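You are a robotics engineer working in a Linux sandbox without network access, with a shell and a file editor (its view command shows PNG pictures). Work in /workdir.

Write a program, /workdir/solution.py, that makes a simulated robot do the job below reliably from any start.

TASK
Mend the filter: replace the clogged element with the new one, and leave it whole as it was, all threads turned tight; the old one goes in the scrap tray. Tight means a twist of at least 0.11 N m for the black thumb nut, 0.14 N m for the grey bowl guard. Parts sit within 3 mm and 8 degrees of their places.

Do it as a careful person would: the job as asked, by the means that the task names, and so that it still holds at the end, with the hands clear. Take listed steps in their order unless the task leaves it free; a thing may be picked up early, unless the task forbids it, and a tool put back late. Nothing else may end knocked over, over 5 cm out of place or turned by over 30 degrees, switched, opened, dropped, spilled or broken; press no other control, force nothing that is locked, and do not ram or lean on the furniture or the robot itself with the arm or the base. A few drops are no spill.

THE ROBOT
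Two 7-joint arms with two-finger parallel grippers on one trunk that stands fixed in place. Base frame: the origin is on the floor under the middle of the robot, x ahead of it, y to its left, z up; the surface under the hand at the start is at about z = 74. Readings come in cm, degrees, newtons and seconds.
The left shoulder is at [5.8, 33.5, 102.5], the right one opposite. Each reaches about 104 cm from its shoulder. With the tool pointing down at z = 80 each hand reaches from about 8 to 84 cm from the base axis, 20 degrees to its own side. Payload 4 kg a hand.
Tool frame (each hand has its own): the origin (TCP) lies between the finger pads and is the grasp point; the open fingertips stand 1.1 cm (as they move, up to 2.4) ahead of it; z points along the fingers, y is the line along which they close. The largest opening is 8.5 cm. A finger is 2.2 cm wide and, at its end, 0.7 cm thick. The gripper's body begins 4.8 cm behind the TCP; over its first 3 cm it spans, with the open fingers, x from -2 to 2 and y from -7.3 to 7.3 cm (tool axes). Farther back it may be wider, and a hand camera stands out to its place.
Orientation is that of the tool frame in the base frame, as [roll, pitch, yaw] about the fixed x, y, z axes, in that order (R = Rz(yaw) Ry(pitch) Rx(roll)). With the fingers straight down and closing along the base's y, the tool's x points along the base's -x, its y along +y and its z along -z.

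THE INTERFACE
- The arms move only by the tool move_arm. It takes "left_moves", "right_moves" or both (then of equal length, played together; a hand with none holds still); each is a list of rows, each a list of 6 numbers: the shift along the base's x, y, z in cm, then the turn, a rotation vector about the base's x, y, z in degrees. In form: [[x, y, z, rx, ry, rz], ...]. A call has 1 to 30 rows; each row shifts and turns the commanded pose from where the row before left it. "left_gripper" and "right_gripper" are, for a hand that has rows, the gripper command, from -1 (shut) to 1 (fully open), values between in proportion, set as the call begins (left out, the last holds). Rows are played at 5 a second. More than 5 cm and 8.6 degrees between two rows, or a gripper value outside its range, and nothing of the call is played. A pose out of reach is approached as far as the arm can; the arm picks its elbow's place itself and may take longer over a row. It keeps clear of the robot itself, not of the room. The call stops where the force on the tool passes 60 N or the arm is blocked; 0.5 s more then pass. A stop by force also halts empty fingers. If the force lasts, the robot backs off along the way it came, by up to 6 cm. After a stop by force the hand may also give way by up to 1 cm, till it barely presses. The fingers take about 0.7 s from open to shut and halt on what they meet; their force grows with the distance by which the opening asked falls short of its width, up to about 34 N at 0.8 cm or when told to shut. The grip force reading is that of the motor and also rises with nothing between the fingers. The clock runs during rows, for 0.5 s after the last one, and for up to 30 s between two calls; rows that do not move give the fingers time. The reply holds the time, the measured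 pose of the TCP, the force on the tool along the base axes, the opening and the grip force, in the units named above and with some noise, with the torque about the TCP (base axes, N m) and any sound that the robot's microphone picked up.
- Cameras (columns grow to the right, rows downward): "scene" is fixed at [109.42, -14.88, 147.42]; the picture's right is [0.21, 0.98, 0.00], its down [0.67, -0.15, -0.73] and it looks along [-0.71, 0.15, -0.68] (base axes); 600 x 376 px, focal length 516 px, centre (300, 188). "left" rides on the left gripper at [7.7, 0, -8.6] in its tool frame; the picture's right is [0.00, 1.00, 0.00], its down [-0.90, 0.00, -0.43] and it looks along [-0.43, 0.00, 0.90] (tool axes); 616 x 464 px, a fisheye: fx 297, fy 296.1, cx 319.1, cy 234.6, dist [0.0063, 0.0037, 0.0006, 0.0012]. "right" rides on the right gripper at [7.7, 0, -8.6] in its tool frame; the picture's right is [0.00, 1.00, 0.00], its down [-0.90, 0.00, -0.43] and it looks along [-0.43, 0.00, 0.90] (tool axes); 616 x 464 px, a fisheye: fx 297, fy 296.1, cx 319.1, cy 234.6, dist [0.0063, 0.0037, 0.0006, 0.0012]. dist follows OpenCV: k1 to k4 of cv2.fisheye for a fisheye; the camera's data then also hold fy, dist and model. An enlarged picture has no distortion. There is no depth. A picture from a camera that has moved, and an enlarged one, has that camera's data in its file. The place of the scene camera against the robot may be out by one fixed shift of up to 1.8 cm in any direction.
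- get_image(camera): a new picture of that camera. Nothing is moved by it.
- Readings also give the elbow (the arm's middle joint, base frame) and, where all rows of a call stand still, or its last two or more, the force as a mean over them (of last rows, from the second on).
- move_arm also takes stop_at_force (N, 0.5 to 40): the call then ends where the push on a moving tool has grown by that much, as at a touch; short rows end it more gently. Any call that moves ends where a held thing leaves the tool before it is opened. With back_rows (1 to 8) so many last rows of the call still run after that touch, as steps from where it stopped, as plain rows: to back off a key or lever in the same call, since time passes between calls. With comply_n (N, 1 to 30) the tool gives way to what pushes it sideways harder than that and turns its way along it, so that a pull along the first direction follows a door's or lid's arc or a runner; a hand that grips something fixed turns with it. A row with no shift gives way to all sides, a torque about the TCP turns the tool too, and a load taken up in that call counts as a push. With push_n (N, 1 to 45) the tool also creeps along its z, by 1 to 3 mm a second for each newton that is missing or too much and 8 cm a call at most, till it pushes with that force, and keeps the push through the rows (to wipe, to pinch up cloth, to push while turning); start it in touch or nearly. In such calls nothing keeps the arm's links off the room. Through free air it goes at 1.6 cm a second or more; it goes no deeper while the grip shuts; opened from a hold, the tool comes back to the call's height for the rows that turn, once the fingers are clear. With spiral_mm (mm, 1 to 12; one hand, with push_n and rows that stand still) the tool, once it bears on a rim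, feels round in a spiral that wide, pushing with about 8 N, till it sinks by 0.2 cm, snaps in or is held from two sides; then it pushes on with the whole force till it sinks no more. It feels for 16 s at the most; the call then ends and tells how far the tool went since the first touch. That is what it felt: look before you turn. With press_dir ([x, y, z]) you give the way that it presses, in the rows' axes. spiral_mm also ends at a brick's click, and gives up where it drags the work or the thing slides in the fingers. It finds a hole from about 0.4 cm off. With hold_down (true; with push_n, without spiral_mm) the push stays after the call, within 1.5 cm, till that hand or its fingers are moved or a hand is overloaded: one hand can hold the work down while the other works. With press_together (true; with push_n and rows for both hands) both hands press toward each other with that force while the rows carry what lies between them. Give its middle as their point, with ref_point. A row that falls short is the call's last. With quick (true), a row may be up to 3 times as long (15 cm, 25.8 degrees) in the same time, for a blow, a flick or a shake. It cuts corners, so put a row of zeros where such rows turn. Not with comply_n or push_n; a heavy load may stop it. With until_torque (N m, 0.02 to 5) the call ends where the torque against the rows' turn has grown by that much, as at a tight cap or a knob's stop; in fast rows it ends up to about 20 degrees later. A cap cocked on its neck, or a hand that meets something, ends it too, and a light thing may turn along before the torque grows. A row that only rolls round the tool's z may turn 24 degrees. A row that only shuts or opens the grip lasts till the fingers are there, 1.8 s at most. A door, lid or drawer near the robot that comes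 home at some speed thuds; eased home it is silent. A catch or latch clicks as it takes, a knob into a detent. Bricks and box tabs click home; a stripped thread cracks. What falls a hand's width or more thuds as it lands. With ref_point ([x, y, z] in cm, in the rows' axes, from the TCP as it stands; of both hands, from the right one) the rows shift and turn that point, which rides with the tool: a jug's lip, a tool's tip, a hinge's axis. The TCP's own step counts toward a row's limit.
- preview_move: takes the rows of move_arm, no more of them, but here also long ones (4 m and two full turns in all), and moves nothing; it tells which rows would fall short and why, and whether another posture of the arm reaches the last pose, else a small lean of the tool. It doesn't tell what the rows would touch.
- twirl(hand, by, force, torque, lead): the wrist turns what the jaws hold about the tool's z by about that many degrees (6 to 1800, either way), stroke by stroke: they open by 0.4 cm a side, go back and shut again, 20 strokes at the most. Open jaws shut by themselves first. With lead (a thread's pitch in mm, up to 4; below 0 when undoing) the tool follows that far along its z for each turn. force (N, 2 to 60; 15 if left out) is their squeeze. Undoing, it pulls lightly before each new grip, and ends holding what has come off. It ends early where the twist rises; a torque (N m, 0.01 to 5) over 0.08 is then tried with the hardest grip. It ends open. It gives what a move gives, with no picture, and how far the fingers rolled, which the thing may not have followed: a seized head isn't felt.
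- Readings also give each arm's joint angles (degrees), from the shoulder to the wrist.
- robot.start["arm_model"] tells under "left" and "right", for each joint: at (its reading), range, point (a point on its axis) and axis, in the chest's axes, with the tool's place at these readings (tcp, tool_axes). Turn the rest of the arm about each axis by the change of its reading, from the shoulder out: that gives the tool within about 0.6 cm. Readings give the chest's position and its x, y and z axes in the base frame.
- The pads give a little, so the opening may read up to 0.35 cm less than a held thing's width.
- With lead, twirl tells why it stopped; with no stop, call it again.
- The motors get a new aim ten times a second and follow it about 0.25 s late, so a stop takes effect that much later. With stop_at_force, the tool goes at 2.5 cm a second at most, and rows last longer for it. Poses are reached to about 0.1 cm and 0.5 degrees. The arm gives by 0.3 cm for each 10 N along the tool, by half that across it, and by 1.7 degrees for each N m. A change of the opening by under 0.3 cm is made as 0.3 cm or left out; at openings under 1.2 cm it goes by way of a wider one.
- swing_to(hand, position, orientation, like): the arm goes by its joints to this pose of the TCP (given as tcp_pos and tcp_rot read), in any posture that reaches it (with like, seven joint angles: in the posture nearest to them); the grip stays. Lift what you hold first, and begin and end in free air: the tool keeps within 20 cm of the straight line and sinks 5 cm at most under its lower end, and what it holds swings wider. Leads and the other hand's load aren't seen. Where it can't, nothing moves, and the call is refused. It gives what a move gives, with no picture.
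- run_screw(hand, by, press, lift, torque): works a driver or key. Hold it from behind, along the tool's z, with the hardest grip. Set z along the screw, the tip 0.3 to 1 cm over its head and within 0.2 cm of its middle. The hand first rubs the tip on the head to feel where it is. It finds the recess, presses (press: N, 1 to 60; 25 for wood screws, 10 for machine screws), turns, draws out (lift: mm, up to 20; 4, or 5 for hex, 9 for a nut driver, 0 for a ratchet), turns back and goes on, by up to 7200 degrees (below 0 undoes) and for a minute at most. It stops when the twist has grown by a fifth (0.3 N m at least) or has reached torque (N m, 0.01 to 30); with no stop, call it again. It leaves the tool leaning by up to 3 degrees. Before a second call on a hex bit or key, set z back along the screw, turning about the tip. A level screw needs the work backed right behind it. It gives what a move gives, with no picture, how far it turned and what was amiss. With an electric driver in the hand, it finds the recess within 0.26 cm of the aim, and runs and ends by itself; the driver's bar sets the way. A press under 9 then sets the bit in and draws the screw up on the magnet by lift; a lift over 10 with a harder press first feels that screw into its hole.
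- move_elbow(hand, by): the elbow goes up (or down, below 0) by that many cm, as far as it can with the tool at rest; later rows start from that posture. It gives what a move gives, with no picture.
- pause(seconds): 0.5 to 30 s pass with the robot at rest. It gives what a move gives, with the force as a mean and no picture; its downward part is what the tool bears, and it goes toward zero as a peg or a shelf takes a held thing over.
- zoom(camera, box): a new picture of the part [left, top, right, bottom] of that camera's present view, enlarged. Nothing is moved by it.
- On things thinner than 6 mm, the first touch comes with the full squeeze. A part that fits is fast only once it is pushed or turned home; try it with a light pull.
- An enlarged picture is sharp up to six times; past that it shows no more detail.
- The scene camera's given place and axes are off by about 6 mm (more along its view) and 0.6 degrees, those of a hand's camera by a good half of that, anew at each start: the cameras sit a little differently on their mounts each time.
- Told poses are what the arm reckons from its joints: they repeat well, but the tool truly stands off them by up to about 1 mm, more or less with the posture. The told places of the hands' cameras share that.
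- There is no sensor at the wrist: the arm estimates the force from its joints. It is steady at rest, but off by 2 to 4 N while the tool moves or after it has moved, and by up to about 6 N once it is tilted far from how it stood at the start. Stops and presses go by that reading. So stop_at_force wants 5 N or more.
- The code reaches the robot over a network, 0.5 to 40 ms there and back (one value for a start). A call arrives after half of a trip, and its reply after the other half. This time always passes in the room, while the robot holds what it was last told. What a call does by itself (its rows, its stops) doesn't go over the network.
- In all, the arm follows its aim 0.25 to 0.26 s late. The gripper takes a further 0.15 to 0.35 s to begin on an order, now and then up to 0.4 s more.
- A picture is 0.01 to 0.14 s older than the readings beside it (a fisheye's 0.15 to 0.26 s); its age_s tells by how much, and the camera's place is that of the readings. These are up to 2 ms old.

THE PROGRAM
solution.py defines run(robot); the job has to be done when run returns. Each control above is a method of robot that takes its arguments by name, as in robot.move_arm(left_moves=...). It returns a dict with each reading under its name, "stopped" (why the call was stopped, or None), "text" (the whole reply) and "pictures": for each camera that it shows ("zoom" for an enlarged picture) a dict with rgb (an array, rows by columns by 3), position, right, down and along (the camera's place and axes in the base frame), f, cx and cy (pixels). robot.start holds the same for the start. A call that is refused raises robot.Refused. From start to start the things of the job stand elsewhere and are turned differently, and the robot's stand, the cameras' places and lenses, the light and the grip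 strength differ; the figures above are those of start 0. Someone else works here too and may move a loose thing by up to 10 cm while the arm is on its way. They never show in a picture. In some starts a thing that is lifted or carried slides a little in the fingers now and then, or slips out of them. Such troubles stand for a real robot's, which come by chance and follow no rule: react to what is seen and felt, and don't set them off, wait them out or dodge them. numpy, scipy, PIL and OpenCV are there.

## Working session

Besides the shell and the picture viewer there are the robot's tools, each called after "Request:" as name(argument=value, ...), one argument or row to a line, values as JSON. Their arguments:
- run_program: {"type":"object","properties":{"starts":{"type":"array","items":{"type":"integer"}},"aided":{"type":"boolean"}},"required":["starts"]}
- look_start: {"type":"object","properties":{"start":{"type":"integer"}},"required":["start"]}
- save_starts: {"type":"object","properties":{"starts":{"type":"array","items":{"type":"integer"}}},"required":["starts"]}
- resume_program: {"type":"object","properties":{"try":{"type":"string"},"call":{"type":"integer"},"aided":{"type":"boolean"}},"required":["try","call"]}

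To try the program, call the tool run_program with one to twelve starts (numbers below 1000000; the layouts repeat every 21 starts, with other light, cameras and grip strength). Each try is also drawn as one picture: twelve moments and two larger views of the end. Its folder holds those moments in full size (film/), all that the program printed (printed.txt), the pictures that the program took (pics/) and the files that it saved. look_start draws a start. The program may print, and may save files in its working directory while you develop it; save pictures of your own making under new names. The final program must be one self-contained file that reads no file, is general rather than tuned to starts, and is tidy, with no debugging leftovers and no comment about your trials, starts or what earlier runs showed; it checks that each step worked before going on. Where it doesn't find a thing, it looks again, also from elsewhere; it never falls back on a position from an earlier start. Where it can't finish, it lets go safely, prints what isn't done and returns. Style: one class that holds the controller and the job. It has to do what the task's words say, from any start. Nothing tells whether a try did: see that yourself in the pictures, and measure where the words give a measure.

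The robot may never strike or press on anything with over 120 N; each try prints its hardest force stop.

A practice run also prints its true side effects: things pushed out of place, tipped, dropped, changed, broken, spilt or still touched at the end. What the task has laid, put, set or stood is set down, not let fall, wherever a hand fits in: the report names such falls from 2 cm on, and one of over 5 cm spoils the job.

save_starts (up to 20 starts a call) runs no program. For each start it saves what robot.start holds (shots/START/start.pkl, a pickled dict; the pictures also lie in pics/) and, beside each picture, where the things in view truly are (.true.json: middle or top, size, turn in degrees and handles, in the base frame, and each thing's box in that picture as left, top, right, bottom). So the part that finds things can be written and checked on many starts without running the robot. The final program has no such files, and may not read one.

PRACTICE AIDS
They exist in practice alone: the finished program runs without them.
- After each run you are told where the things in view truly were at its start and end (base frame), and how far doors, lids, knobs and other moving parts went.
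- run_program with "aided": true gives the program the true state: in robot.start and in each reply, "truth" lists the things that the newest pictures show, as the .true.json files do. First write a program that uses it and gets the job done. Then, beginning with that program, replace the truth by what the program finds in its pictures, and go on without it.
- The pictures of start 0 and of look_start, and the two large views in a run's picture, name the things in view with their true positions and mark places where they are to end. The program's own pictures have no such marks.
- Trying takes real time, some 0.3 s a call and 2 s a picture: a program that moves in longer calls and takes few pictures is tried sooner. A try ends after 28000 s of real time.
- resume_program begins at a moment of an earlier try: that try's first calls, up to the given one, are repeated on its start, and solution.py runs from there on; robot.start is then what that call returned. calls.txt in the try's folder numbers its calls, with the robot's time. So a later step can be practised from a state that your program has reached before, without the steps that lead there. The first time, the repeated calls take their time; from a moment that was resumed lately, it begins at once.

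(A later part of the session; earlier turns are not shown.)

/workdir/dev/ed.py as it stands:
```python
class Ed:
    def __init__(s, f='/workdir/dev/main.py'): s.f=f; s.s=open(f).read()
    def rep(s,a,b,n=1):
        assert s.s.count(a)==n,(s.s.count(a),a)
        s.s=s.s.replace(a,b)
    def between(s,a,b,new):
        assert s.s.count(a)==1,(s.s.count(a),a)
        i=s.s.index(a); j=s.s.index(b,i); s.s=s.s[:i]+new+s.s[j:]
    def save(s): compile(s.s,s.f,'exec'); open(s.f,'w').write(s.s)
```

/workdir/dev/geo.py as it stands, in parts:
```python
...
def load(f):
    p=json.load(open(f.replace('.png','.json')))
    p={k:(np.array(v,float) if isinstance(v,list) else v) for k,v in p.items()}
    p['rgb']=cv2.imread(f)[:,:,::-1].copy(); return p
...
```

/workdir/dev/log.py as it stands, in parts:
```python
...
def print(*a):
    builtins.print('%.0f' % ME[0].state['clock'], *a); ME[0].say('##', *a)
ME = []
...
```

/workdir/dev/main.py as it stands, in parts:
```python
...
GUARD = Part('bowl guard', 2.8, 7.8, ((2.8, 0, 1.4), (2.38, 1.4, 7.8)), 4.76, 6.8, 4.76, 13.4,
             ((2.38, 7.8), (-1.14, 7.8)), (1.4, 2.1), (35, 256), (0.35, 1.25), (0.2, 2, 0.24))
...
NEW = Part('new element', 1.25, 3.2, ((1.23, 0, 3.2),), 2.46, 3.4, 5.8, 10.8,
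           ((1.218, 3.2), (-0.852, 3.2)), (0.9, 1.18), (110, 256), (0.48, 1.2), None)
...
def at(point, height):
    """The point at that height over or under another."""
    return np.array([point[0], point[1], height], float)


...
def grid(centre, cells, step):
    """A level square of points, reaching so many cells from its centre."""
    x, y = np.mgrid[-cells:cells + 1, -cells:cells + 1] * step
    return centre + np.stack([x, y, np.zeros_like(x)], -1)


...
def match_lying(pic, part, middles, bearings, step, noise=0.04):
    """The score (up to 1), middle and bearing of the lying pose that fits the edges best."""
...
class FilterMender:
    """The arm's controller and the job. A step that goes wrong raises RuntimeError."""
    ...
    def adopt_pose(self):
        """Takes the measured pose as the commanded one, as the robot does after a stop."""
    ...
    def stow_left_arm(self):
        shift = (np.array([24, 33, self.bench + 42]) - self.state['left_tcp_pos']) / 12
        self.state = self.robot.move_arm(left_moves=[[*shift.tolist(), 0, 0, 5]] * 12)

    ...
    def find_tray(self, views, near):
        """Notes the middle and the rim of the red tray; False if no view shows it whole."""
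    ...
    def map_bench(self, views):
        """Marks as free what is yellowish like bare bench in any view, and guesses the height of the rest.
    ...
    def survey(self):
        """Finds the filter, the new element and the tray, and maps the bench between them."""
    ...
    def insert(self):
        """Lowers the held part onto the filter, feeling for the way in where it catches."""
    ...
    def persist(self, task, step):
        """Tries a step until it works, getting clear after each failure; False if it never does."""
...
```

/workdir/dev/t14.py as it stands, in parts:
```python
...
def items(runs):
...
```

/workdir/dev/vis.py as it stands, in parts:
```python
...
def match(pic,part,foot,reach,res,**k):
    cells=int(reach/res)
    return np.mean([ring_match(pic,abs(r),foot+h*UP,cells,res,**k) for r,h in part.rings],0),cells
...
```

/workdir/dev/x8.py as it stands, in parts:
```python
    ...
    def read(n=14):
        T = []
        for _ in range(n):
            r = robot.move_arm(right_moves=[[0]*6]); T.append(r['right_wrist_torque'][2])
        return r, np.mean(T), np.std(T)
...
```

Request:
run_program(
  starts=[184,185,186,187,188,189,190,191,192,193,194,195],
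)

```text
start 184: the program ran to its end; ended at 623 s after 378 calls; force stops 0; side effects: none; picture: runs/048_start184/film.png
truly, at the start (base frame, cm): new element middle [67.6, -24.4, 75.6], turned 178.0 degrees; clear filter cover middle [65.8, -7.8, 83.0], turned -45.0 degrees; grey bowl guard middle [65.8, -7.8, 82.7], turned -45.0 degrees; clogged element middle [65.8, -7.8, 81.4], turned -45.0 degrees; scrap tray top [53.0, 9.2, 74.4], turned -45.0 degrees; scrap tray middle [53.0, 9.2, 75.4], turned -45.0 degrees
truly, at the end (base frame, cm): new element middle [65.8, -7.8, 81.4], turned 178.0 degrees; clear filter cover middle [65.7, -7.8, 83.0], turned -42.0 degrees; black thumb nut middle [65.8, -7.8, 84.5], turned -53.0 degrees; grey bowl guard middle [65.8, -7.8, 82.7], turned -27.0 degrees; clogged element middle [53.0, 9.3, 76.0], turned -47.0 degrees; scrap tray top [53.0, 9.2, 74.4], turned -45.0 degrees; scrap tray middle [53.0, 9.2, 75.4], turned -45.0 degrees; leaflet middle [78.3, 12.4, 87.3], turned -40.0 degrees
Done: the new element is in, the threads are tight, the old element is in the tray.

start 185: the program ran to its end; ended at 637 s after 385 calls; force stops 0; side effects: none; picture: runs/048_start185/film.png
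truly, at the start (base frame, cm): new element middle [68.7, -8.4, 75.6], turned 23.0 degrees; clear filter cover middle [65.8, -14.8, 83.0], turned -45.0 degrees; grey bowl guard middle [65.8, -14.8, 82.7], turned -45.0 degrees; clogged element middle [65.8, -14.8, 81.4], turned -45.0 degrees; scrap tray top [62.3, -26.4, 74.4], turned 137.0 degrees; scrap tray middle [62.3, -26.4, 75.4], turned 137.0 degrees
truly, at the end (base frame, cm): new element middle [65.8, -14.9, 81.4], turned 23.0 degrees; blue baffle middle [65.8, -14.9, 83.4], turned -41.0 degrees; clear filter cover middle [65.7, -14.8, 83.0], turned -53.0 degrees; black thumb nut middle [65.8, -14.8, 84.5], turned -27.0 degrees; grey bowl guard middle [65.8, -14.8, 82.7], turned -29.0 degrees; clogged element middle [62.3, -26.3, 76.0], turned -103.0 degrees; scrap tray top [62.3, -26.4, 74.4], turned 137.0 degrees; scrap tray middle [62.3, -26.4, 75.4], turned 137.0 degrees; leaflet middle [82.4, 1.0, 87.3], turned -41.0 degrees
Done: the new element is in, the threads are tight, the old element is in the tray.

start 186: the program ran to its end; ended at 627 s after 392 calls; force stops 0; side effects: none; picture: runs/048_start186/film.png
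truly, at the start (base frame, cm): new element middle [69.9, -14.3, 75.6], turned 30.0 degrees; clear filter cover middle [58.7, -0.7, 83.0], turned -45.0 degrees; grey bowl guard middle [58.7, -0.7, 82.7], turned -45.0 degrees; clogged element middle [58.7, -0.7, 81.4], turned -45.0 degrees; scrap tray top [46.0, 16.3, 74.4], turned -45.0 degrees; scrap tray middle [46.0, 16.3, 75.4], turned -45.0 degrees; leaflet middle [71.0, 16.7, 87.3], turned -46.0 degrees
truly, at the end (base frame, cm): new element middle [58.7, -0.7, 81.4], turned 41.0 degrees; clear filter cover middle [58.7, -0.8, 83.0], turned -47.0 degrees; black thumb nut middle [58.7, -0.7, 84.5], turned -47.0 degrees; grey bowl guard middle [58.7, -0.7, 82.7], turned -26.0 degrees; clogged element middle [45.7, 16.4, 76.0], turned -83.0 degrees; scrap tray top [46.0, 16.3, 74.4], turned -45.0 degrees; leaflet middle [71.0, 16.7, 87.3], turned -46.0 degrees; scrap tray middle [46.0, 16.3, 75.4], turned -45.0 degrees
Trying to fit the new element: it is no longer where it was seen.
Done: the new element is in, the threads are tight, the old element is in the tray.

start 187: the program ran to its end; ended at 601 s after 367 calls; force stops 0; side effects: none; picture: runs/048_start187/film.png
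truly, at the start (base frame, cm): new element middle [49.0, 4.6, 75.6], turned -49.0 degrees; blue baffle middle [57.0, -4.0, 83.4], turned 0.0 degrees; clear filter cover middle [57.0, -4.0, 83.0], turned 0.0 degrees; grey bowl guard middle [57.0, -4.0, 82.7], turned 0.0 degrees; clogged element middle [57.0, -4.0, 81.4], turned 0.0 degrees; scrap tray top [36.0, -1.0, 74.4], turned 0.0 degrees; leaflet middle [52.6, 20.4, 87.3], turned 3.0 degrees; scrap tray middle [36.0, -1.0, 75.4], turned 0.0 degrees; black transformer middle [54.7, 50.1, 85.6], turned 90.0 degrees
truly, at the end (base frame, cm): new element middle [57.0, -3.9, 81.4], turned -49.0 degrees; blue baffle middle [57.0, -4.0, 83.4], turned -4.0 degrees; clear filter cover middle [57.0, -4.0, 83.0], turned -2.0 degrees; black thumb nut middle [57.0, -4.0, 84.5], turned 19.0 degrees; grey bowl guard middle [57.0, -4.0, 82.7], turned 17.0 degrees; clogged element middle [36.2, -0.9, 76.0], turned -15.0 degrees; scrap tray top [36.0, -1.0, 74.4], turned 0.0 degrees; scrap tray middle [36.0, -1.0, 75.4], turned 0.0 degrees; leaflet middle [52.6, 20.4, 87.3], turned 3.0 degrees
Done: the new element is in, the threads are tight, the old element is in the tray.

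start 188: the program ran to its end; ended at 610 s after 364 calls; force stops 0; side effects: none; picture: runs/048_start188/film.png
truly, at the start (base frame, cm): new element middle [70.9, -20.3, 75.6], turned -177.0 degrees; clear filter cover middle [62.2, -4.2, 83.0], turned -45.0 degrees; grey bowl guard middle [62.2, -4.2, 82.7], turned -45.0 degrees; clogged element middle [62.2, -4.2, 81.4], turned -45.0 degrees; scrap tray top [49.5, 12.7, 74.4], turned -45.0 degrees; scrap tray middle [49.5, 12.7, 75.4], turned -45.0 degrees; leaflet middle [73.8, 14.9, 87.3], turned -50.0 degrees
truly, at the end (base frame, cm): new element middle [62.2, -4.2, 81.4], turned -177.0 degrees; clear filter cover middle [62.2, -4.3, 83.0], turned -45.0 degrees; black thumb nut middle [62.2, -4.2, 84.5], turned -36.0 degrees; grey bowl guard middle [62.2, -4.2, 82.7], turned -24.0 degrees; clogged element middle [49.6, 12.7, 76.0], turned -106.0 degrees; scrap tray top [49.5, 12.7, 74.4], turned -45.0 degrees; scrap tray middle [49.5, 12.7, 75.4], turned -45.0 degrees; leaflet middle [73.8, 14.9, 87.3], turned -50.0 degrees
Done: the new element is in, the threads are tight, the old element is in the tray.

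start 189: the program ran to its end; ended at 592 s after 356 calls; force stops 0; side effects: none; picture: runs/048_start189/film.png
truly, at the start (base frame, cm): new element middle [56.9, -4.9, 75.6], turned 168.0 degrees; clear filter cover middle [57.0, 6.0, 83.0], turned 0.0 degrees; grey bowl guard middle [57.0, 6.0, 82.7], turned 0.0 degrees; clogged element middle [57.0, 6.0, 81.4], turned 0.0 degrees; scrap tray top [36.0, 9.0, 74.4], turned 0.0 degrees; leaflet middle [57.7, 28.2, 87.3], turned 3.0 degrees; scrap tray middle [36.0, 9.0, 75.4], turned 0.0 degrees
truly, at the end (base frame, cm): new element middle [57.0, 6.1, 81.4], turned 168.0 degrees; clear filter cover middle [57.0, 6.0, 83.0], turned -1.0 degrees; black thumb nut middle [57.0, 6.0, 84.5], turned 13.0 degrees; grey bowl guard middle [57.0, 6.0, 82.7], turned 12.0 degrees; clogged element middle [36.1, 9.0, 76.0], turned -23.0 degrees; scrap tray top [36.0, 9.0, 74.4], turned 0.0 degrees; scrap tray middle [36.0, 9.0, 75.4], turned 0.0 degrees; leaflet middle [57.7, 28.2, 87.3], turned 3.0 degrees
Done: the new element is in, the threads are tight, the old element is in the tray.

start 190: the program ran to its end; ended at 612 s after 374 calls; force stops 0; side effects: none; picture: runs/048_start190/film.png
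truly, at the start (base frame, cm): new element middle [76.7, -11.7, 75.6], turned 25.0 degrees; blue baffle middle [62.2, -4.3, 83.4], turned -45.0 degrees; clear filter cover middle [62.2, -4.3, 83.0], turned -45.0 degrees; grey bowl guard middle [62.2, -4.3, 82.7], turned -45.0 degrees; clogged element middle [62.2, -4.3, 81.4], turned -45.0 degrees; scrap tray top [49.5, 12.7, 74.4], turned -45.0 degrees; scrap tray middle [49.5, 12.7, 75.4], turned -45.0 degrees
truly, at the end (base frame, cm): new element middle [62.3, -4.2, 81.4], turned 24.0 degrees; blue baffle middle [62.3, -4.3, 83.4], turned -50.0 degrees; clear filter cover middle [62.2, -4.3, 83.0], turned -45.0 degrees; black thumb nut middle [62.2, -4.3, 84.5], turned -36.0 degrees; grey bowl guard middle [62.2, -4.3, 82.7], turned -26.0 degrees; clogged element middle [49.3, 12.8, 76.0], turned -105.0 degrees; scrap tray top [49.5, 12.7, 74.4], turned -45.0 degrees; scrap tray middle [49.5, 12.7, 75.4], turned -45.0 degrees; leaflet middle [75.0, 14.5, 87.3], turned -42.0 degrees
Done: the new element is in, the threads are tight, the old element is in the tray.

start 191: the program ran to its end; ended at 1448 s after 816 calls; force stops 0; side effects: none; picture: runs/048_start191/film.png
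truly, at the start (base frame, cm): new element middle [56.9, 3.4, 75.6], turned 85.0 degrees; blue baffle middle [57.0, -4.0, 83.4], turned 0.0 degrees; clear filter cover middle [57.0, -4.0, 83.0], turned 0.0 degrees; grey bowl guard middle [57.0, -4.0, 82.7], turned 0.0 degrees; clogged element middle [57.0, -4.0, 81.4], turned 0.0 degrees; scrap tray top [36.0, -1.0, 74.4], turned 0.0 degrees; leaflet middle [50.5, 19.6, 87.3], turned 3.0 degrees; scrap tray middle [36.0, -1.0, 75.4], turned 0.0 degrees; black transformer middle [54.7, 50.1, 85.6], turned 90.0 degrees
truly, at the end (base frame, cm): new element middle [56.9, 3.4, 75.6], turned 85.0 degrees; blue baffle middle [57.0, -4.0, 83.4], turned 0.0 degrees; clear filter cover middle [57.0, -4.0, 83.0], turned 0.0 degrees; black thumb nut middle [57.0, -4.0, 84.5], turned 0.0 degrees; grey bowl guard middle [53.8, -24.4, 76.4], turned 3.0 degrees; clogged element middle [57.0, -4.0, 81.4], turned 0.0 degrees; scrap tray top [36.0, -1.0, 74.4], turned 0.0 degrees; scrap tray middle [36.0, -1.0, 75.4], turned 0.0 degrees; leaflet middle [50.5, 19.6, 87.3], turned 3.0 degrees
Trying to take off the bowl guard: it slipped out of the fingers.
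Trying to take off the bowl guard: it was not found.
Trying to take off the bowl guard: it was not found.
Trying to take off the bowl guard: it was not found.
Trying to take off the bowl guard: it was not found.
Trying to take off the bowl guard: it was not found.
Trying to take off the bowl guard: it was not found.
Trying to take off the bowl guard: it was not found.
Trying to take off the bowl guard: it was not found.
Trying to take off the bowl guard: it was not found.
Trying to take off the bowl guard: the hand does not get to its place.
Trying to take off the bowl guard: it was not found.
Not done: take off the bowl guard, take off the filter cover, take off the thumb nut, take off the baffle, scrap the clogged element, fit the new element, fit the baffle, fit the thumb nut, fit the filter cover, fit the bowl guard.

start 192: the program ran to its end; ended at 626 s after 375 calls; force stops 0; side effects: none; picture: runs/048_start192/film.png
truly, at the start (base frame, cm): new element middle [57.4, -10.5, 75.6], turned -70.0 degrees; clear filter cover middle [62.2, 2.8, 83.0], turned -45.0 degrees; grey bowl guard middle [62.2, 2.8, 82.7], turned -45.0 degrees; clogged element middle [62.2, 2.8, 81.4], turned -45.0 degrees; scrap tray top [49.5, 19.8, 74.4], turned -45.0 degrees; scrap tray middle [49.5, 19.8, 75.4], turned -45.0 degrees
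truly, at the end (base frame, cm): new element middle [62.2, 2.8, 81.4], turned -68.0 degrees; blue baffle middle [62.2, 2.8, 83.4], turned -39.0 degrees; clear filter cover middle [62.3, 2.8, 83.0], turned -48.0 degrees; black thumb nut middle [62.2, 2.8, 84.5], turned -28.0 degrees; grey bowl guard middle [62.2, 2.8, 82.7], turned -26.0 degrees; clogged element middle [49.4, 19.7, 76.0], turned -16.0 degrees; scrap tray top [49.5, 19.8, 74.4], turned -45.0 degrees; scrap tray middle [49.5, 19.8, 75.4], turned -45.0 degrees; leaflet middle [79.8, 17.6, 87.3], turned -39.0 degrees
Done: the new element is in, the threads are tight, the old element is in the tray.

start 193: the program ran to its end; ended at 656 s after 406 calls; force stops 0; side effects: none; picture: runs/048_start193/film.png
truly, at the start (base frame, cm): new element middle [64.2, -13.4, 75.6], turned -10.0 degrees; blue baffle middle [58.7, -0.7, 83.4], turned -45.0 degrees; clear filter cover middle [58.7, -0.7, 83.0], turned -45.0 degrees; grey bowl guard middle [58.7, -0.7, 82.7], turned -45.0 degrees; clogged element middle [58.7, -0.7, 81.4], turned -45.0 degrees; scrap tray top [46.0, 16.3, 74.4], turned -45.0 degrees; scrap tray middle [46.0, 16.3, 75.4], turned -45.0 degrees; leaflet middle [72.9, 16.1, 87.3], turned -47.0 degrees
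truly, at the end (base frame, cm): new element middle [58.7, -0.7, 81.4], turned 45.0 degrees; blue baffle middle [58.7, -0.8, 83.4], turned -73.0 degrees; clear filter cover middle [58.7, -0.7, 83.0], turned -45.0 degrees; black thumb nut middle [58.7, -0.7, 84.5], turned -37.0 degrees; grey bowl guard middle [58.7, -0.7, 82.7], turned -39.0 degrees; clogged element middle [45.8, 16.4, 76.0], turned -83.0 degrees; scrap tray top [46.0, 16.3, 74.4], turned -45.0 degrees; scrap tray middle [46.0, 16.3, 75.4], turned -45.0 degrees; leaflet middle [72.9, 16.1, 87.3], turned -47.0 degrees
Trying to take off the bowl guard: it slipped out of the fingers.
Trying to fit the new element: it slipped out of the fingers.
Done: the new element is in, the threads are tight, the old element is in the tray.

start 194: the program ran to its end; ended at 649 s after 377 calls; force stops 0; side effects: none; picture: runs/048_start194/film.png
truly, at the start (base frame, cm): new element middle [65.5, -23.0, 75.6], turned -77.0 degrees; clear filter cover middle [65.8, -7.8, 83.0], turned -45.0 degrees; grey bowl guard middle [65.8, -7.8, 82.7], turned -45.0 degrees; clogged element middle [65.8, -7.8, 81.4], turned -45.0 degrees; scrap tray top [53.0, 9.2, 74.4], turned -45.0 degrees; scrap tray middle [53.0, 9.2, 75.4], turned -45.0 degrees
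truly, at the end (base frame, cm): new element middle [65.8, -7.8, 81.4], turned -77.0 degrees; clear filter cover middle [65.7, -7.8, 83.0], turned -39.0 degrees; black thumb nut middle [65.8, -7.8, 84.5], turned -47.0 degrees; grey bowl guard middle [65.8, -7.8, 82.7], turned -26.0 degrees; clogged element middle [52.9, 9.3, 76.0], turned -61.0 degrees; scrap tray top [53.0, 9.2, 74.4], turned -45.0 degrees; scrap tray middle [53.0, 9.2, 75.4], turned -45.0 degrees; leaflet middle [82.1, 9.6, 87.3], turned -42.0 degrees
Done: the new element is in, the threads are tight, the old element is in the tray.

start 195: the program ran to its end; ended at 673 s after 388 calls; force stops 0; side effects: none; picture: runs/048_start195/film.png
truly, at the start (base frame, cm): new element middle [75.6, -6.5, 75.6], turned 138.0 degrees; clear filter cover middle [62.2, -4.3, 83.0], turned -45.0 degrees; grey bowl guard middle [62.2, -4.3, 82.7], turned -45.0 degrees; clogged element middle [62.2, -4.3, 81.4], turned -45.0 degrees; scrap tray top [60.0, -17.3, 74.4], turned 63.0 degrees; scrap tray middle [60.0, -17.3, 75.4], turned 63.0 degrees
truly, at the end (base frame, cm): new element middle [62.2, -4.2, 81.4], turned 139.0 degrees; clear filter cover middle [62.2, -4.3, 83.0], turned -42.0 degrees; black thumb nut middle [62.2, -4.3, 84.5], turned -27.0 degrees; grey bowl guard middle [62.2, -4.3, 82.7], turned -26.0 degrees; clogged element middle [59.8, -17.1, 76.0], turned -44.0 degrees; scrap tray top [60.0, -17.3, 74.4], turned 63.0 degrees; scrap tray middle [60.0, -17.3, 75.4], turned 63.0 degrees; leaflet middle [79.8, 8.9, 87.3], turned -45.0 degrees
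Trying to fit the baffle: it slipped out of the fingers.
Done: the new element is in, the threads are tight, the old element is in the tray.
```

View /workdir/runs/048_start191/film.png

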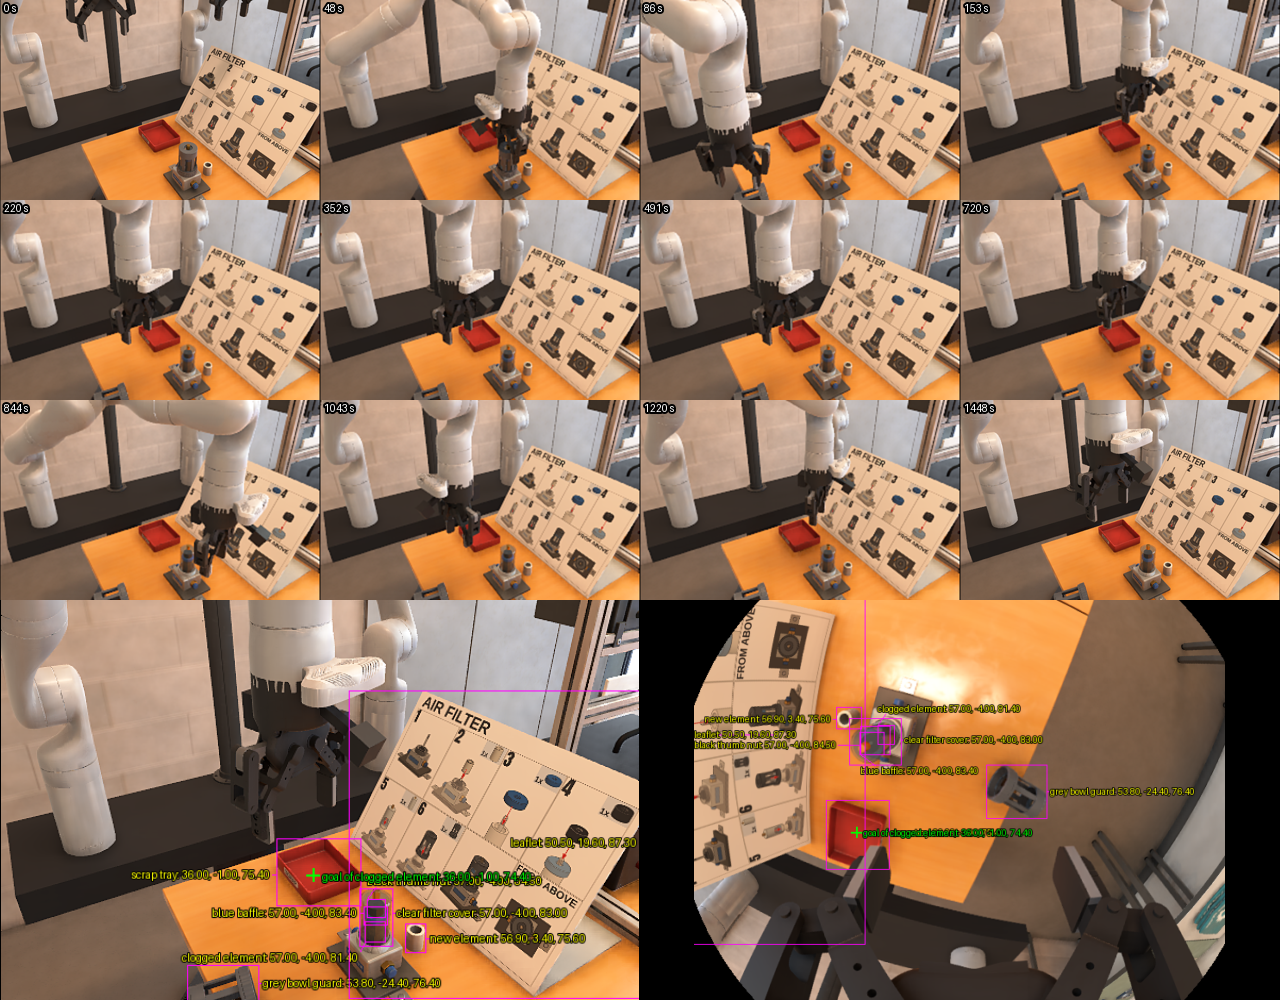

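```bash
cd /workdir; ls runs/048_start191/pics | wc -l; ls runs/048_start191/pics | head -70 | tr '\n' ' '; echo; sed -n 40,125p runs/048_start191/calls.txt | tr '\n' ';'; nproc
```

```text
574
000_left.json 000_left.png 000_right.json 000_right.png 000_scene.json 000_scene.png 003_right.json 003_right.png 006_right.json 006_right.png 009_right.json 009_right.png 010_zoom.json 010_zoom.png 013_right.json 013_right.png 014_zoom.json 014_zoom.png 016_right.json 016_right.png 017_zoom.json 017_zoom.png 020_right.json 020_right.png 021_zoom.json 021_zoom.png 030_zoom.json 030_zoom.png 065_zoom.json 065_zoom.png 067_right.json 067_right.png 071_zoom.json 071_zoom.png 074_zoom.json 074_zoom.png 078_right.json 078_right.png 082_zoom.json 082_zoom.png 086_zoom.json 086_zoom.png 090_right.json 090_right.png 094_zoom.json 094_zoom.png 097_zoom.json 097_zoom.png 100_right.json 100_right.png 103_zoom.json 103_zoom.png 107_zoom.json 107_zoom.png 109_right.json 109_right.png 113_zoom.json 113_zoom.png 116_zoom.json 116_zoom.png 118_right.json 118_right.png 122_zoom.json 122_zoom.png 125_zoom.json 125_zoom.png 128_right.json 128_right.png 131_zoom.json 131_zoom.png 
40 60.4 s move_arm;41 61.1 s move_arm;42 62.7 s move_arm;43 66.6 s move_arm;44 68.1 s move_arm;45 68.1 s preview_move;46 71.7 s move_arm;47 73.0 s move_arm;48 74.3 s move_arm;49 75.4 s move_arm;50 75.4 s preview_move;51 77.5 s move_arm;52 77.5 s zoom;53 80.1 s move_arm;54 80.1 s get_image;55 82.2 s preview_move;56 85.7 s move_arm;57 85.7 s zoom;58 87.5 s preview_move;59 90.5 s move_arm;60 90.6 s zoom;61 97.6 s move_arm;62 99.1 s move_arm;63 99.2 s get_image;64 100.6 s preview_move;65 104.0 s move_arm;66 104.0 s zoom;67 107.0 s preview_move;68 109.7 s move_arm;69 109.7 s zoom;70 116.7 s move_arm;71 119.4 s move_arm;72 119.4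 s get_image;73 121.6 s preview_move;74 124.9 s move_arm;75 124.9 s zoom;76 126.8 s preview_move;77 130.3 s move_arm;78 130.3 s zoom;79 134.7 s move_arm;80 134.7 s get_image;81 136.9 s preview_move;82 138.8 s move_arm;83 138.8 s zoom;84 141.0 s preview_move;85 144.5 s move_arm;86 144.5 s zoom;87 148.4 s move_arm;88 148.4 s get_image;89 149.8 s preview_move;90 152.9 s move_arm;91 152.9 s zoom;92 154.4 s preview_move;93 157.3 s move_arm;94 157.3 s zoom;95 160.9 s move_arm;96 160.9 s get_image;97 162.8 s preview_move;98 164.7 s move_arm;99 164.7 s zoom;100 166.9 s preview_move;101 170.3 s move_arm;102 170.3 s zoom;103 173.8 s move_arm;104 173.8 s get_image;105 175.2 s preview_move;106 178.6 s move_arm;107 178.6 s zoom;108 180.6 s preview_move;109 182.4 s move_arm;110 182.4 s zoom;111 184.8 s move_arm;112 184.8 s get_image;113 186.9 s preview_move;114 190.2 s move_arm;115 190.3 s zoom;116 197.6 s move_arm;117 197.6 s get_image;118 199.5 s preview_move;119 203.0 s move_arm;120 203.0 s zoom;121 205.2 s preview_move;122 208.6 s move_arm;123 208.6 s zoom;124 210.4 s move_arm;125 211.7 s move_arm;2
```

```bash
cd /workdir; python - <<'EOF'
from PIL import Image
import json
d='runs/048_start191/pics/'
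names=['065_zoom','067_right','071_zoom','074_zoom','078_right','082_zoom','086_zoom','090_right']
W=Image.new('RGB',(4*400,2*320))
for i,n in enumerate(names):
    im=Image.open(d+n+'.png').convert('RGB'); im.thumbnail((400,320)); W.paste(im,(i%4*400,i//4*320))
W.save('/tmp/m191.png')
print(json.load(open(d+'071_zoom.json')))
print(json.load(open(d+'067_right.json')))
EOF
```

```text
{'position': [53.74, -24.01, 99.65], 'right': [0.5526, 0.8334, 0.0026], 'down': [0.7513, -0.4995, 0.4312], 'along': [0.3607, -0.2363, -0.9022], 'f': 555.0, 'cx': 312.5, 'cy': 603.8, 'age_s': 0.241}
{'position': [44.97, -12.69, 101.68], 'right': [0.4028, 0.9152, 0.0001], 'down': [0.8269, -0.364, 0.4287], 'along': [0.3924, -0.1726, -0.9035], 'f': 297.0, 'cx': 319.1, 'cy': 234.6, 'fy': 296.1, 'dist': [0.0063, 0.0037, 0.0006, 0.0012], 'model': 'fisheye', 'age_s': 0.243}
```

View /tmp/m191.png

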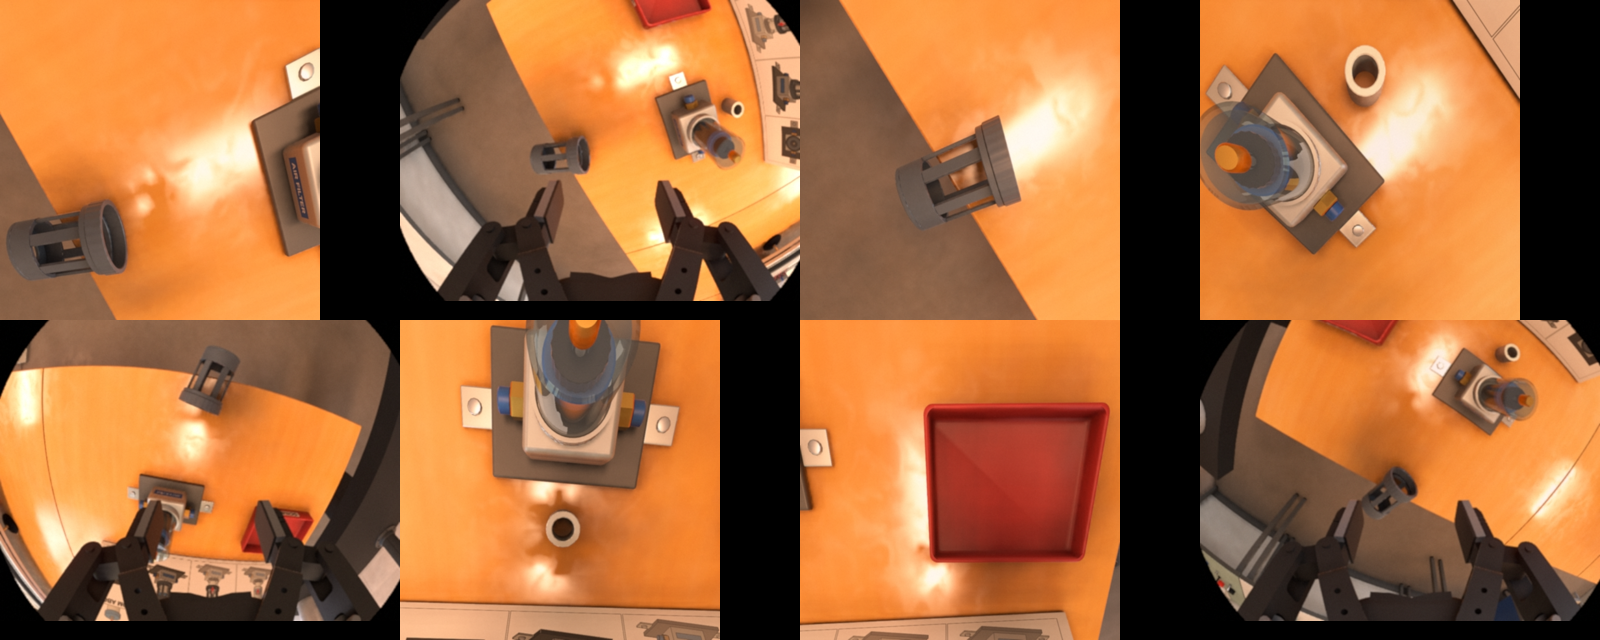

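```bash
cd /workdir; cat > /tmp/s191.py <<'EOF'
import sys, json, glob, numpy as np, time
sys.path.insert(0,'/workdir/dev')
from PIL import Image
import main as M
from main import *
def load(f):
    p=json.load(open(f)); p={k:(np.array(v) if isinstance(v,list) else v) for k,v in p.items()}
    p['rgb']=np.array(Image.open(f[:-5]+'.png').convert('RGB')); return p
bench=74.0; part=GUARD
def ins(pic, near, h, noise):
    middles = grid(at(near, bench + h), 20, 0.15).reshape(-1, 3)
    _, middle, bearing = match_lying(pic, part, middles, np.arange(0, 360, 5), 0.12, noise)
    middles = grid(middle, 6, 0.04).reshape(-1, 3)
    s, m, b = match_lying(pic, part, middles, bearing + np.arange(-8, 9), 0.06, noise)
    return s, m, b
np.set_printoptions(precision=2, suppress=True)
fs=sorted(glob.glob('runs/048_start191/pics/*_zoom.json'), key=lambda f:int(f.split('/')[-1].split('_')[0]))
fs=[f for f in fs if int(f.split('/')[-1].split('_')[0])>=65][:19]
for f in fs:
    pic=load(f); near=pic['position']
    out=[]
    for h,noise in ((2.8,0.04),(2.8,0.02),(2.4,0.04),(2.4,0.02)):
        s,m,b=ins(pic,near,h,noise); out.append('%.2f %s %3d'%(s,m[:2],b))
    print(f[-14:-5], ' | '.join(out), flush=True)
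EOF
time python /tmp/s191.py
```

```text
/065_zoom 0.26 [ 53.42 -13.69] 103 | 0.34 [ 52.68 -13.24]  80 | 0.26 [ 53.04 -13.54] 272 | 0.41 [ 53.04 -13.54] 272
/071_zoom 0.59 [ 53.81 -24.69] 257 | 0.67 [ 53.81 -24.69] 257 | 0.72 [ 53.89 -24.61] 257 | 0.83 [ 53.89 -24.61] 257
/074_zoom 0.47 [58.57 -2.31]   1 | 0.44 [61.13  2.07] 248 | 0.43 [60.11 -3.85]  88 | 0.45 [61.    2.11] 249
/082_zoom 0.44 [55.55 -1.81] 356 | 0.50 [55.39 -1.73] 356 | 0.33 [56.11  2.99] 182 | 0.39 [56.11  2.99] 182
/086_zoom 0.28 [40.95 -1.01] 266 | 0.38 [40.64 -0.49] 278 | 0.26 [40.82 -0.98]  84 | 0.36 [41.02 -1.05]  81
/094_zoom 0.29 [ 67.78 -20.83] 270 | 0.43 [ 67.78 -20.83] 270 | 0.29 [ 67.75 -20.75] 270 | 0.42 [ 67.75 -20.75] 270
/097_zoom 0.37 [47.18 -2.36] 178 | 0.38 [48.81 -2.53]  89 | 0.35 [47.1  -2.56] 182 | 0.40 [49.2  -3.05] 267
/103_zoom 0.50 [53.07  4.52] 269 | 0.64 [52.91  4.56] 271 | 0.47 [52.91  4.52] 270 | 0.64 [52.91  4.6 ] 270
/107_zoom 0.31 [ 40.85 -20.91]  88 | 0.48 [ 40.85 -20.91]  88 | 0.29 [ 40.85 -20.87]  89 | 0.45 [ 40.85 -20.87]  88
/113_zoom 0.56 [55.47 -2.6 ]   1 | 0.42 [54.19  3.73] 286 | 0.54 [55.47 -2.6 ]   1 | 0.49 [53.43  3.88] 270
/116_zoom 0.26 [ 61.35 -11.63]   7 | 0.36 [ 61.51 -11.83]   8 | 0.26 [ 61.19 -11.52]   6 | 0.35 [ 61.59 -11.71]   6
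/122_zoom 0.20 [72.02  3.23] 264 | 0.39 [71.99  3.27] 264 | 0.21 [71.99  3.36] 265 | 0.41 [71.99  3.36] 265
/125_zoom 0.42 [51.61 -1.48] 269 | 0.54 [51.73 -1.48] 270 | 0.42 [51.68 -1.36] 271 | 0.55 [51.68 -1.36] 271
/131_zoom 0.52 [55.71 -6.06] 357 | 0.58 [55.71 -6.06] 357 | 0.54 [55.7  -6.14] 358 | 0.58 [55.74 -6.1 ]  -2
/134_zoom 0.27 [ 54.05 -13.15]  92 | 0.38 [ 53.98 -12.93] 288 | 0.26 [ 53.38 -13.  ] 268 | 0.40 [ 54.06 -13.02] 269
/140_zoom 0.17 [25.76 -2.58] 103 | 0.27 [25.32  0.11]  93 | 0.23 [25.75 -1.65] 110 | 0.24 [25.72 -1.51] 255
/146_zoom 0.25 [51.26  2.43] 101 | 0.41 [51.9   2.39] 284 | 0.24 [51.26  2.43] 101 | 0.41 [51.49  2.39] 280
/150_zoom 0.17 [72.71 -6.43] 103 | 0.35 [72.71 -6.43] 103 | 0.19 [72.52 -7.17] 275 | 0.32 [72.67 -6.35] 103
/155_zoom 0.27 [ 52.26 -13.66]  82 | 0.39 [ 52.16 -14.09] 266 | 0.25 [ 52.31 -13.52]  76 | 0.41 [ 52.11 -13.48]  79
real	0m34.036s
user	0m40.890s
sys	0m0.503s
```

```bash
cd /workdir; cat > /tmp/e.py <<'EOF'
import sys; sys.path.insert(0,'/workdir/dev')
from ed import Ed
e=Ed()
e.rep("""        middles = grid(at(near, self.bench + part.radius), 20 if part.height > 5 else 13, 0.15).reshape(-1, 3)
        _, middle, bearing = match_lying(pic, part, middles, np.arange(0, 360, 5), 0.12)
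        middles = grid(middle, 6, 0.04).reshape(-1, 3)
        lying, middle, bearing = match_lying(pic, part, middles, bearing + np.arange(-8, 9), 0.06)
""","""        heights = [part.radius, part.width / 2] if part is GUARD else [part.radius]    # on its flange or beside it
        lying, middle, bearing = max((fit_lying(pic, part, at(near, self.bench + height)) for height in heights),
                                     key=lambda match: match[0])
""")
e.rep("""def best_of(scores, points):
""","""def fit_lying(pic, part, near):
    \"\"\"The score, middle and bearing of a part that lies with its middle near a point and level with it.\"\"\"
    middles = grid(near, 20 if part.height > 5 else 13, 0.15).reshape(-1, 3)
    _, middle, bearing = match_lying(pic, part, middles, np.arange(0, 360, 5), 0.12)
    return match_lying(pic, part, grid(middle, 6, 0.04).reshape(-1, 3), bearing + np.arange(-8, 9), 0.06)


def best_of(scores, points):
""")
e.save()
EOF
python /tmp/e.py; diff dev/main.py dev/final_045.py
cat > dev/x14.py <<'EOF'
ATTEMPTS = 3
class X(Dev):
    def run(self):
        self.stow_left_arm(); self.survey()
        print('result', self.persist('off', partial(self.take_off, GUARD)))
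def run(robot):
    ME.append(X(robot)); ME[0].run()
EOF
cat dev/main.py dev/log.py dev/x14.py > solution.py
```

```text
173,179d172
< def fit_lying(pic, part, near):
<     """The score, middle and bearing of a part that lies with its middle near a point and level with it."""
<     middles = grid(near, 20 if part.height > 5 else 13, 0.15).reshape(-1, 3)
<     _, middle, bearing = match_lying(pic, part, middles, np.arange(0, 360, 5), 0.12)
<     return match_lying(pic, part, grid(middle, 6, 0.04).reshape(-1, 3), bearing + np.arange(-8, 9), 0.06)
< 
< 
688,690c681,684
<         heights = [part.radius, part.width / 2] if part is GUARD else [part.radius]    # on its flange or beside it
<         lying, middle, bearing = max((fit_lying(pic, part, at(near, self.bench + height)) for height in heights),
<                                      key=lambda match: match[0])
---
>         middles = grid(at(near, self.bench + part.radius), 20 if part.height > 5 else 13, 0.15).reshape(-1, 3)
>         _, middle, bearing = match_lying(pic, part, middles, np.arange(0, 360, 5), 0.12)
>         middles = grid(middle, 6, 0.04).reshape(-1, 3)
>         lying, middle, bearing = match_lying(pic, part, middles, bearing + np.arange(-8, 9), 0.06)
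```

Request:
run_program(
  starts=[191],
  aided=true,
)

```text
start 191: the program ran to its end; ended at 77 s after 51 calls; force stops 0; side effects: none; picture: runs/049_start191/film.png
truly, at the start (base frame, cm): new element middle [56.9, 3.4, 75.6], turned 85.0 degrees; blue baffle middle [57.0, -4.0, 83.4], turned 0.0 degrees; clear filter cover middle [57.0, -4.0, 83.0], turned 0.0 degrees; grey bowl guard middle [57.0, -4.0, 82.7], turned 0.0 degrees; clogged element middle [57.0, -4.0, 81.4], turned 0.0 degrees; scrap tray top [36.0, -1.0, 74.4], turned 0.0 degrees; leaflet middle [50.5, 19.6, 87.3], turned 3.0 degrees; scrap tray middle [36.0, -1.0, 75.4], turned 0.0 degrees; black transformer middle [54.7, 50.1, 85.6], turned 90.0 degrees
truly, at the end (base frame, cm): new element middle [56.9, 3.4, 75.6], turned 85.0 degrees; blue baffle middle [57.0, -4.0, 83.4], turned 0.0 degrees; clear filter cover middle [57.0, -4.0, 83.0], turned 0.0 degrees; black thumb nut middle [57.0, -4.0, 84.5], turned 0.0 degrees; grey bowl guard middle [52.0, -16.0, 77.9], turned 18.0 degrees; clogged element middle [57.0, -4.0, 81.4], turned 0.0 degrees; scrap tray top [36.0, -1.0, 74.4], turned 0.0 degrees; scrap tray middle [36.0, -1.0, 75.4], turned 0.0 degrees; leaflet middle [50.5, 19.6, 87.3], turned 3.0 degrees
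76 result True
```

```bash
cd /workdir; cp dev/final_045.py solution.py; d=$(ls -t runs | head -1); echo $d; tail -40 runs/$d/dev.txt | cut -c1-220
```

```text
049_start191
   3.0 untwist -> None  
   6.8 find_filter -> ..  
  10.0 measure bowl guard [56.92 -4.04 78.76] -> [57.05 -3.84 78.87]  
  13.6 measure bowl guard [56.92 -4.04 78.76] -> [57.04 -4.17 78.71]  
  17.2 measure bowl guard [56.92 -4.04 78.76] -> [56.87 -4.06 78.88]  
  20.9 measure bowl guard [56.92 -4.04 78.76] -> [56.88 -3.84 78.8 ]  
  25.4    stop [56.97 -3.97 88.92] [0.0, -0.3, 1.8] 3.04 the force on the tool changed by as much 
  26.6    stop [56.98 -3.98 88.91] [-1.1, -0.9, 7.0] 3.04  
  27.5 calibrate -> .. (array([56.96, -3.96, 74.02]), array([ 7.96, -0.16, -8.59]), array([ 0.12, -0.16,  0.01])) 
  27.5 spot new element .. [56.96 -3.96 74.02] -> [56.96  3.6  74.02]  
  27.5 find_tray .. [56.96 -3.96 74.02] -> True [36.21 -0.96 74.02] 
  31.1 measure bowl guard [56.96 -3.96 79.08] -> [56.95 -3.94 78.72]  
  31.1 see_on_filter bowl guard -> [56.95 -3.96 78.74] ('gap', array([-0.01,  0.  , -0.04])) 
  67.8 unscrew bowl guard [56.95 -3.96 78.74] -> None  
  67.8 take_hold bowl guard [56.97 -4.02 79.42] 0 -> None (array([-0.05,  0.  ,  6.8 ]), 4.76, 29.9) 
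  74.1    stop [ 51.92 -15.97  80.76] [-1.8, 1.0, 2.1] 4.76 the force on the tool changed by as much 
  74.1 sink [ 51.96 -15.96  74.02] 155.95 0 3 -> -0.06 [-14  60 -65  94  59  66  89] 
  75.2 release -> None  
  76.5 measure bowl guard [ 51.96 -16.    74.02] -> [ 52.04 -16.    73.86]  
  76.5 ## result True
```

```bash
cd /workdir; cat > /tmp/mk.py <<'EOF'
import sys, json, pickle, base64, zlib, glob, numpy as np
sys.path.insert(0,'/workdir/dev')
from PIL import Image
from main import *
d='runs/048_start191/pics/'
def load(n):
    p=json.load(open(d+n+'.json')); p={k:(np.array(v) if isinstance(v,list) else v) for k,v in p.items()}
    p['rgb']=np.array(Image.open(d+n+'.png').convert('RGB')); return p
st=pickle.load(open(sorted(glob.glob('shots/*/start.pkl'))[0],'rb'))
class R: start=st
m=FilterMender(R)
views=[load(n+'_right') for n in '003 006 009 013 016 020'.split()]
m.bench=74.02; m.axis=np.array([56.96,-3.96,74.02]); m.places[NEW]=np.array([56.96,3.6,74.02])
print(m.find_tray(views,m.axis), m.tray); m.map_bench(views)
S={k:np.asarray(getattr(m,k)).tolist() for k in 'shoulder axis tray tray_rim cells room ground fixtures'.split()}
S['near']=load('065_zoom')['position'].tolist(); print(S['near'])
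blob=base64.b64encode(zlib.compress(json.dumps(S).encode())).decode()
open('dev/x15.py','w').write('''
import base64, zlib
ATTEMPTS = 3
S = json.loads(zlib.decompress(base64.b64decode(%r)))
class Shim:
    def __init__(self, r):
        self.r = r
        self.start = dict(r.get_image(camera='right'))
        self.start = {**r.start, 'pictures': self.start['pictures'], 'arm_model': {'right': {'point': [[0, 0, 0]] * 2}}}
    def __getattr__(self, n): return getattr(self.r, n)
class X(Dev):
    def run(self):
        for k in 'shoulder axis tray tray_rim cells room ground fixtures'.split(): setattr(self, k, np.array(S[k]))
        self.adopt_pose(); self.bench = 74.02
        self.lens['position'] = np.array([7.96, -0.16, -8.59]); self.lens_turn = np.radians([0.12, -0.16, 0.01])
        self.places = {NEW: np.array([56.96, 3.6, 74.02]), GUARD: at(S['near'], 74.02)}; self.fitted.remove(GUARD)
        print('result', self.persist('off', partial(self.take_off, GUARD)))
def run(robot):
    ME.append(X(Shim(robot))); ME[0].run()
''' % blob)
EOF
python /tmp/mk.py && cat dev/main.py dev/log.py dev/x15.py > solution.py && python -c "import ast;ast.parse(open('solution.py').read())"; ls -la solution.py
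```

```text
True [36.20999908 -0.96000004 74.02      ]
[52.3, -15.75, 99.67]
-rw-r--r-- 1 agent agent 174230 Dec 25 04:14 solution.py
```

Request:
resume_program(
  try="048_start191",
  call=51,
)

```text
start 191: the program ran to its end; ended at 346 s after 175 calls; force stops 0; side effects: none; picture: runs/050_start191/film.png
truly, at the start (base frame, cm): new element middle [56.9, 3.4, 75.6], turned 85.0 degrees; blue baffle middle [57.0, -4.0, 83.4], turned 0.0 degrees; clear filter cover middle [57.0, -4.0, 83.0], turned 0.0 degrees; grey bowl guard middle [57.0, -4.0, 82.7], turned 0.0 degrees; clogged element middle [57.0, -4.0, 81.4], turned 0.0 degrees; scrap tray top [36.0, -1.0, 74.4], turned 0.0 degrees; leaflet middle [50.5, 19.6, 87.3], turned 3.0 degrees; scrap tray middle [36.0, -1.0, 75.4], turned 0.0 degrees; black transformer middle [54.7, 50.1, 85.6], turned 90.0 degrees
truly, at the end (base frame, cm): new element middle [56.9, 3.4, 75.6], turned 85.0 degrees; blue baffle middle [57.0, -4.0, 83.4], turned 0.0 degrees; clear filter cover middle [57.0, -4.0, 83.0], turned 0.0 degrees; black thumb nut middle [57.0, -4.0, 84.5], turned 0.0 degrees; grey bowl guard middle [52.0, -16.0, 77.9], turned 126.0 degrees; clogged element middle [57.0, -4.0, 81.4], turned 0.0 degrees; scrap tray top [36.0, -1.0, 74.4], turned 0.0 degrees; scrap tray middle [36.0, -1.0, 75.4], turned 0.0 degrees; leaflet middle [50.5, 19.6, 87.3], turned 3.0 degrees
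205 Trying to off: it was not found.
266 Trying to off: it slipped out of the fingers.
346 result True
```

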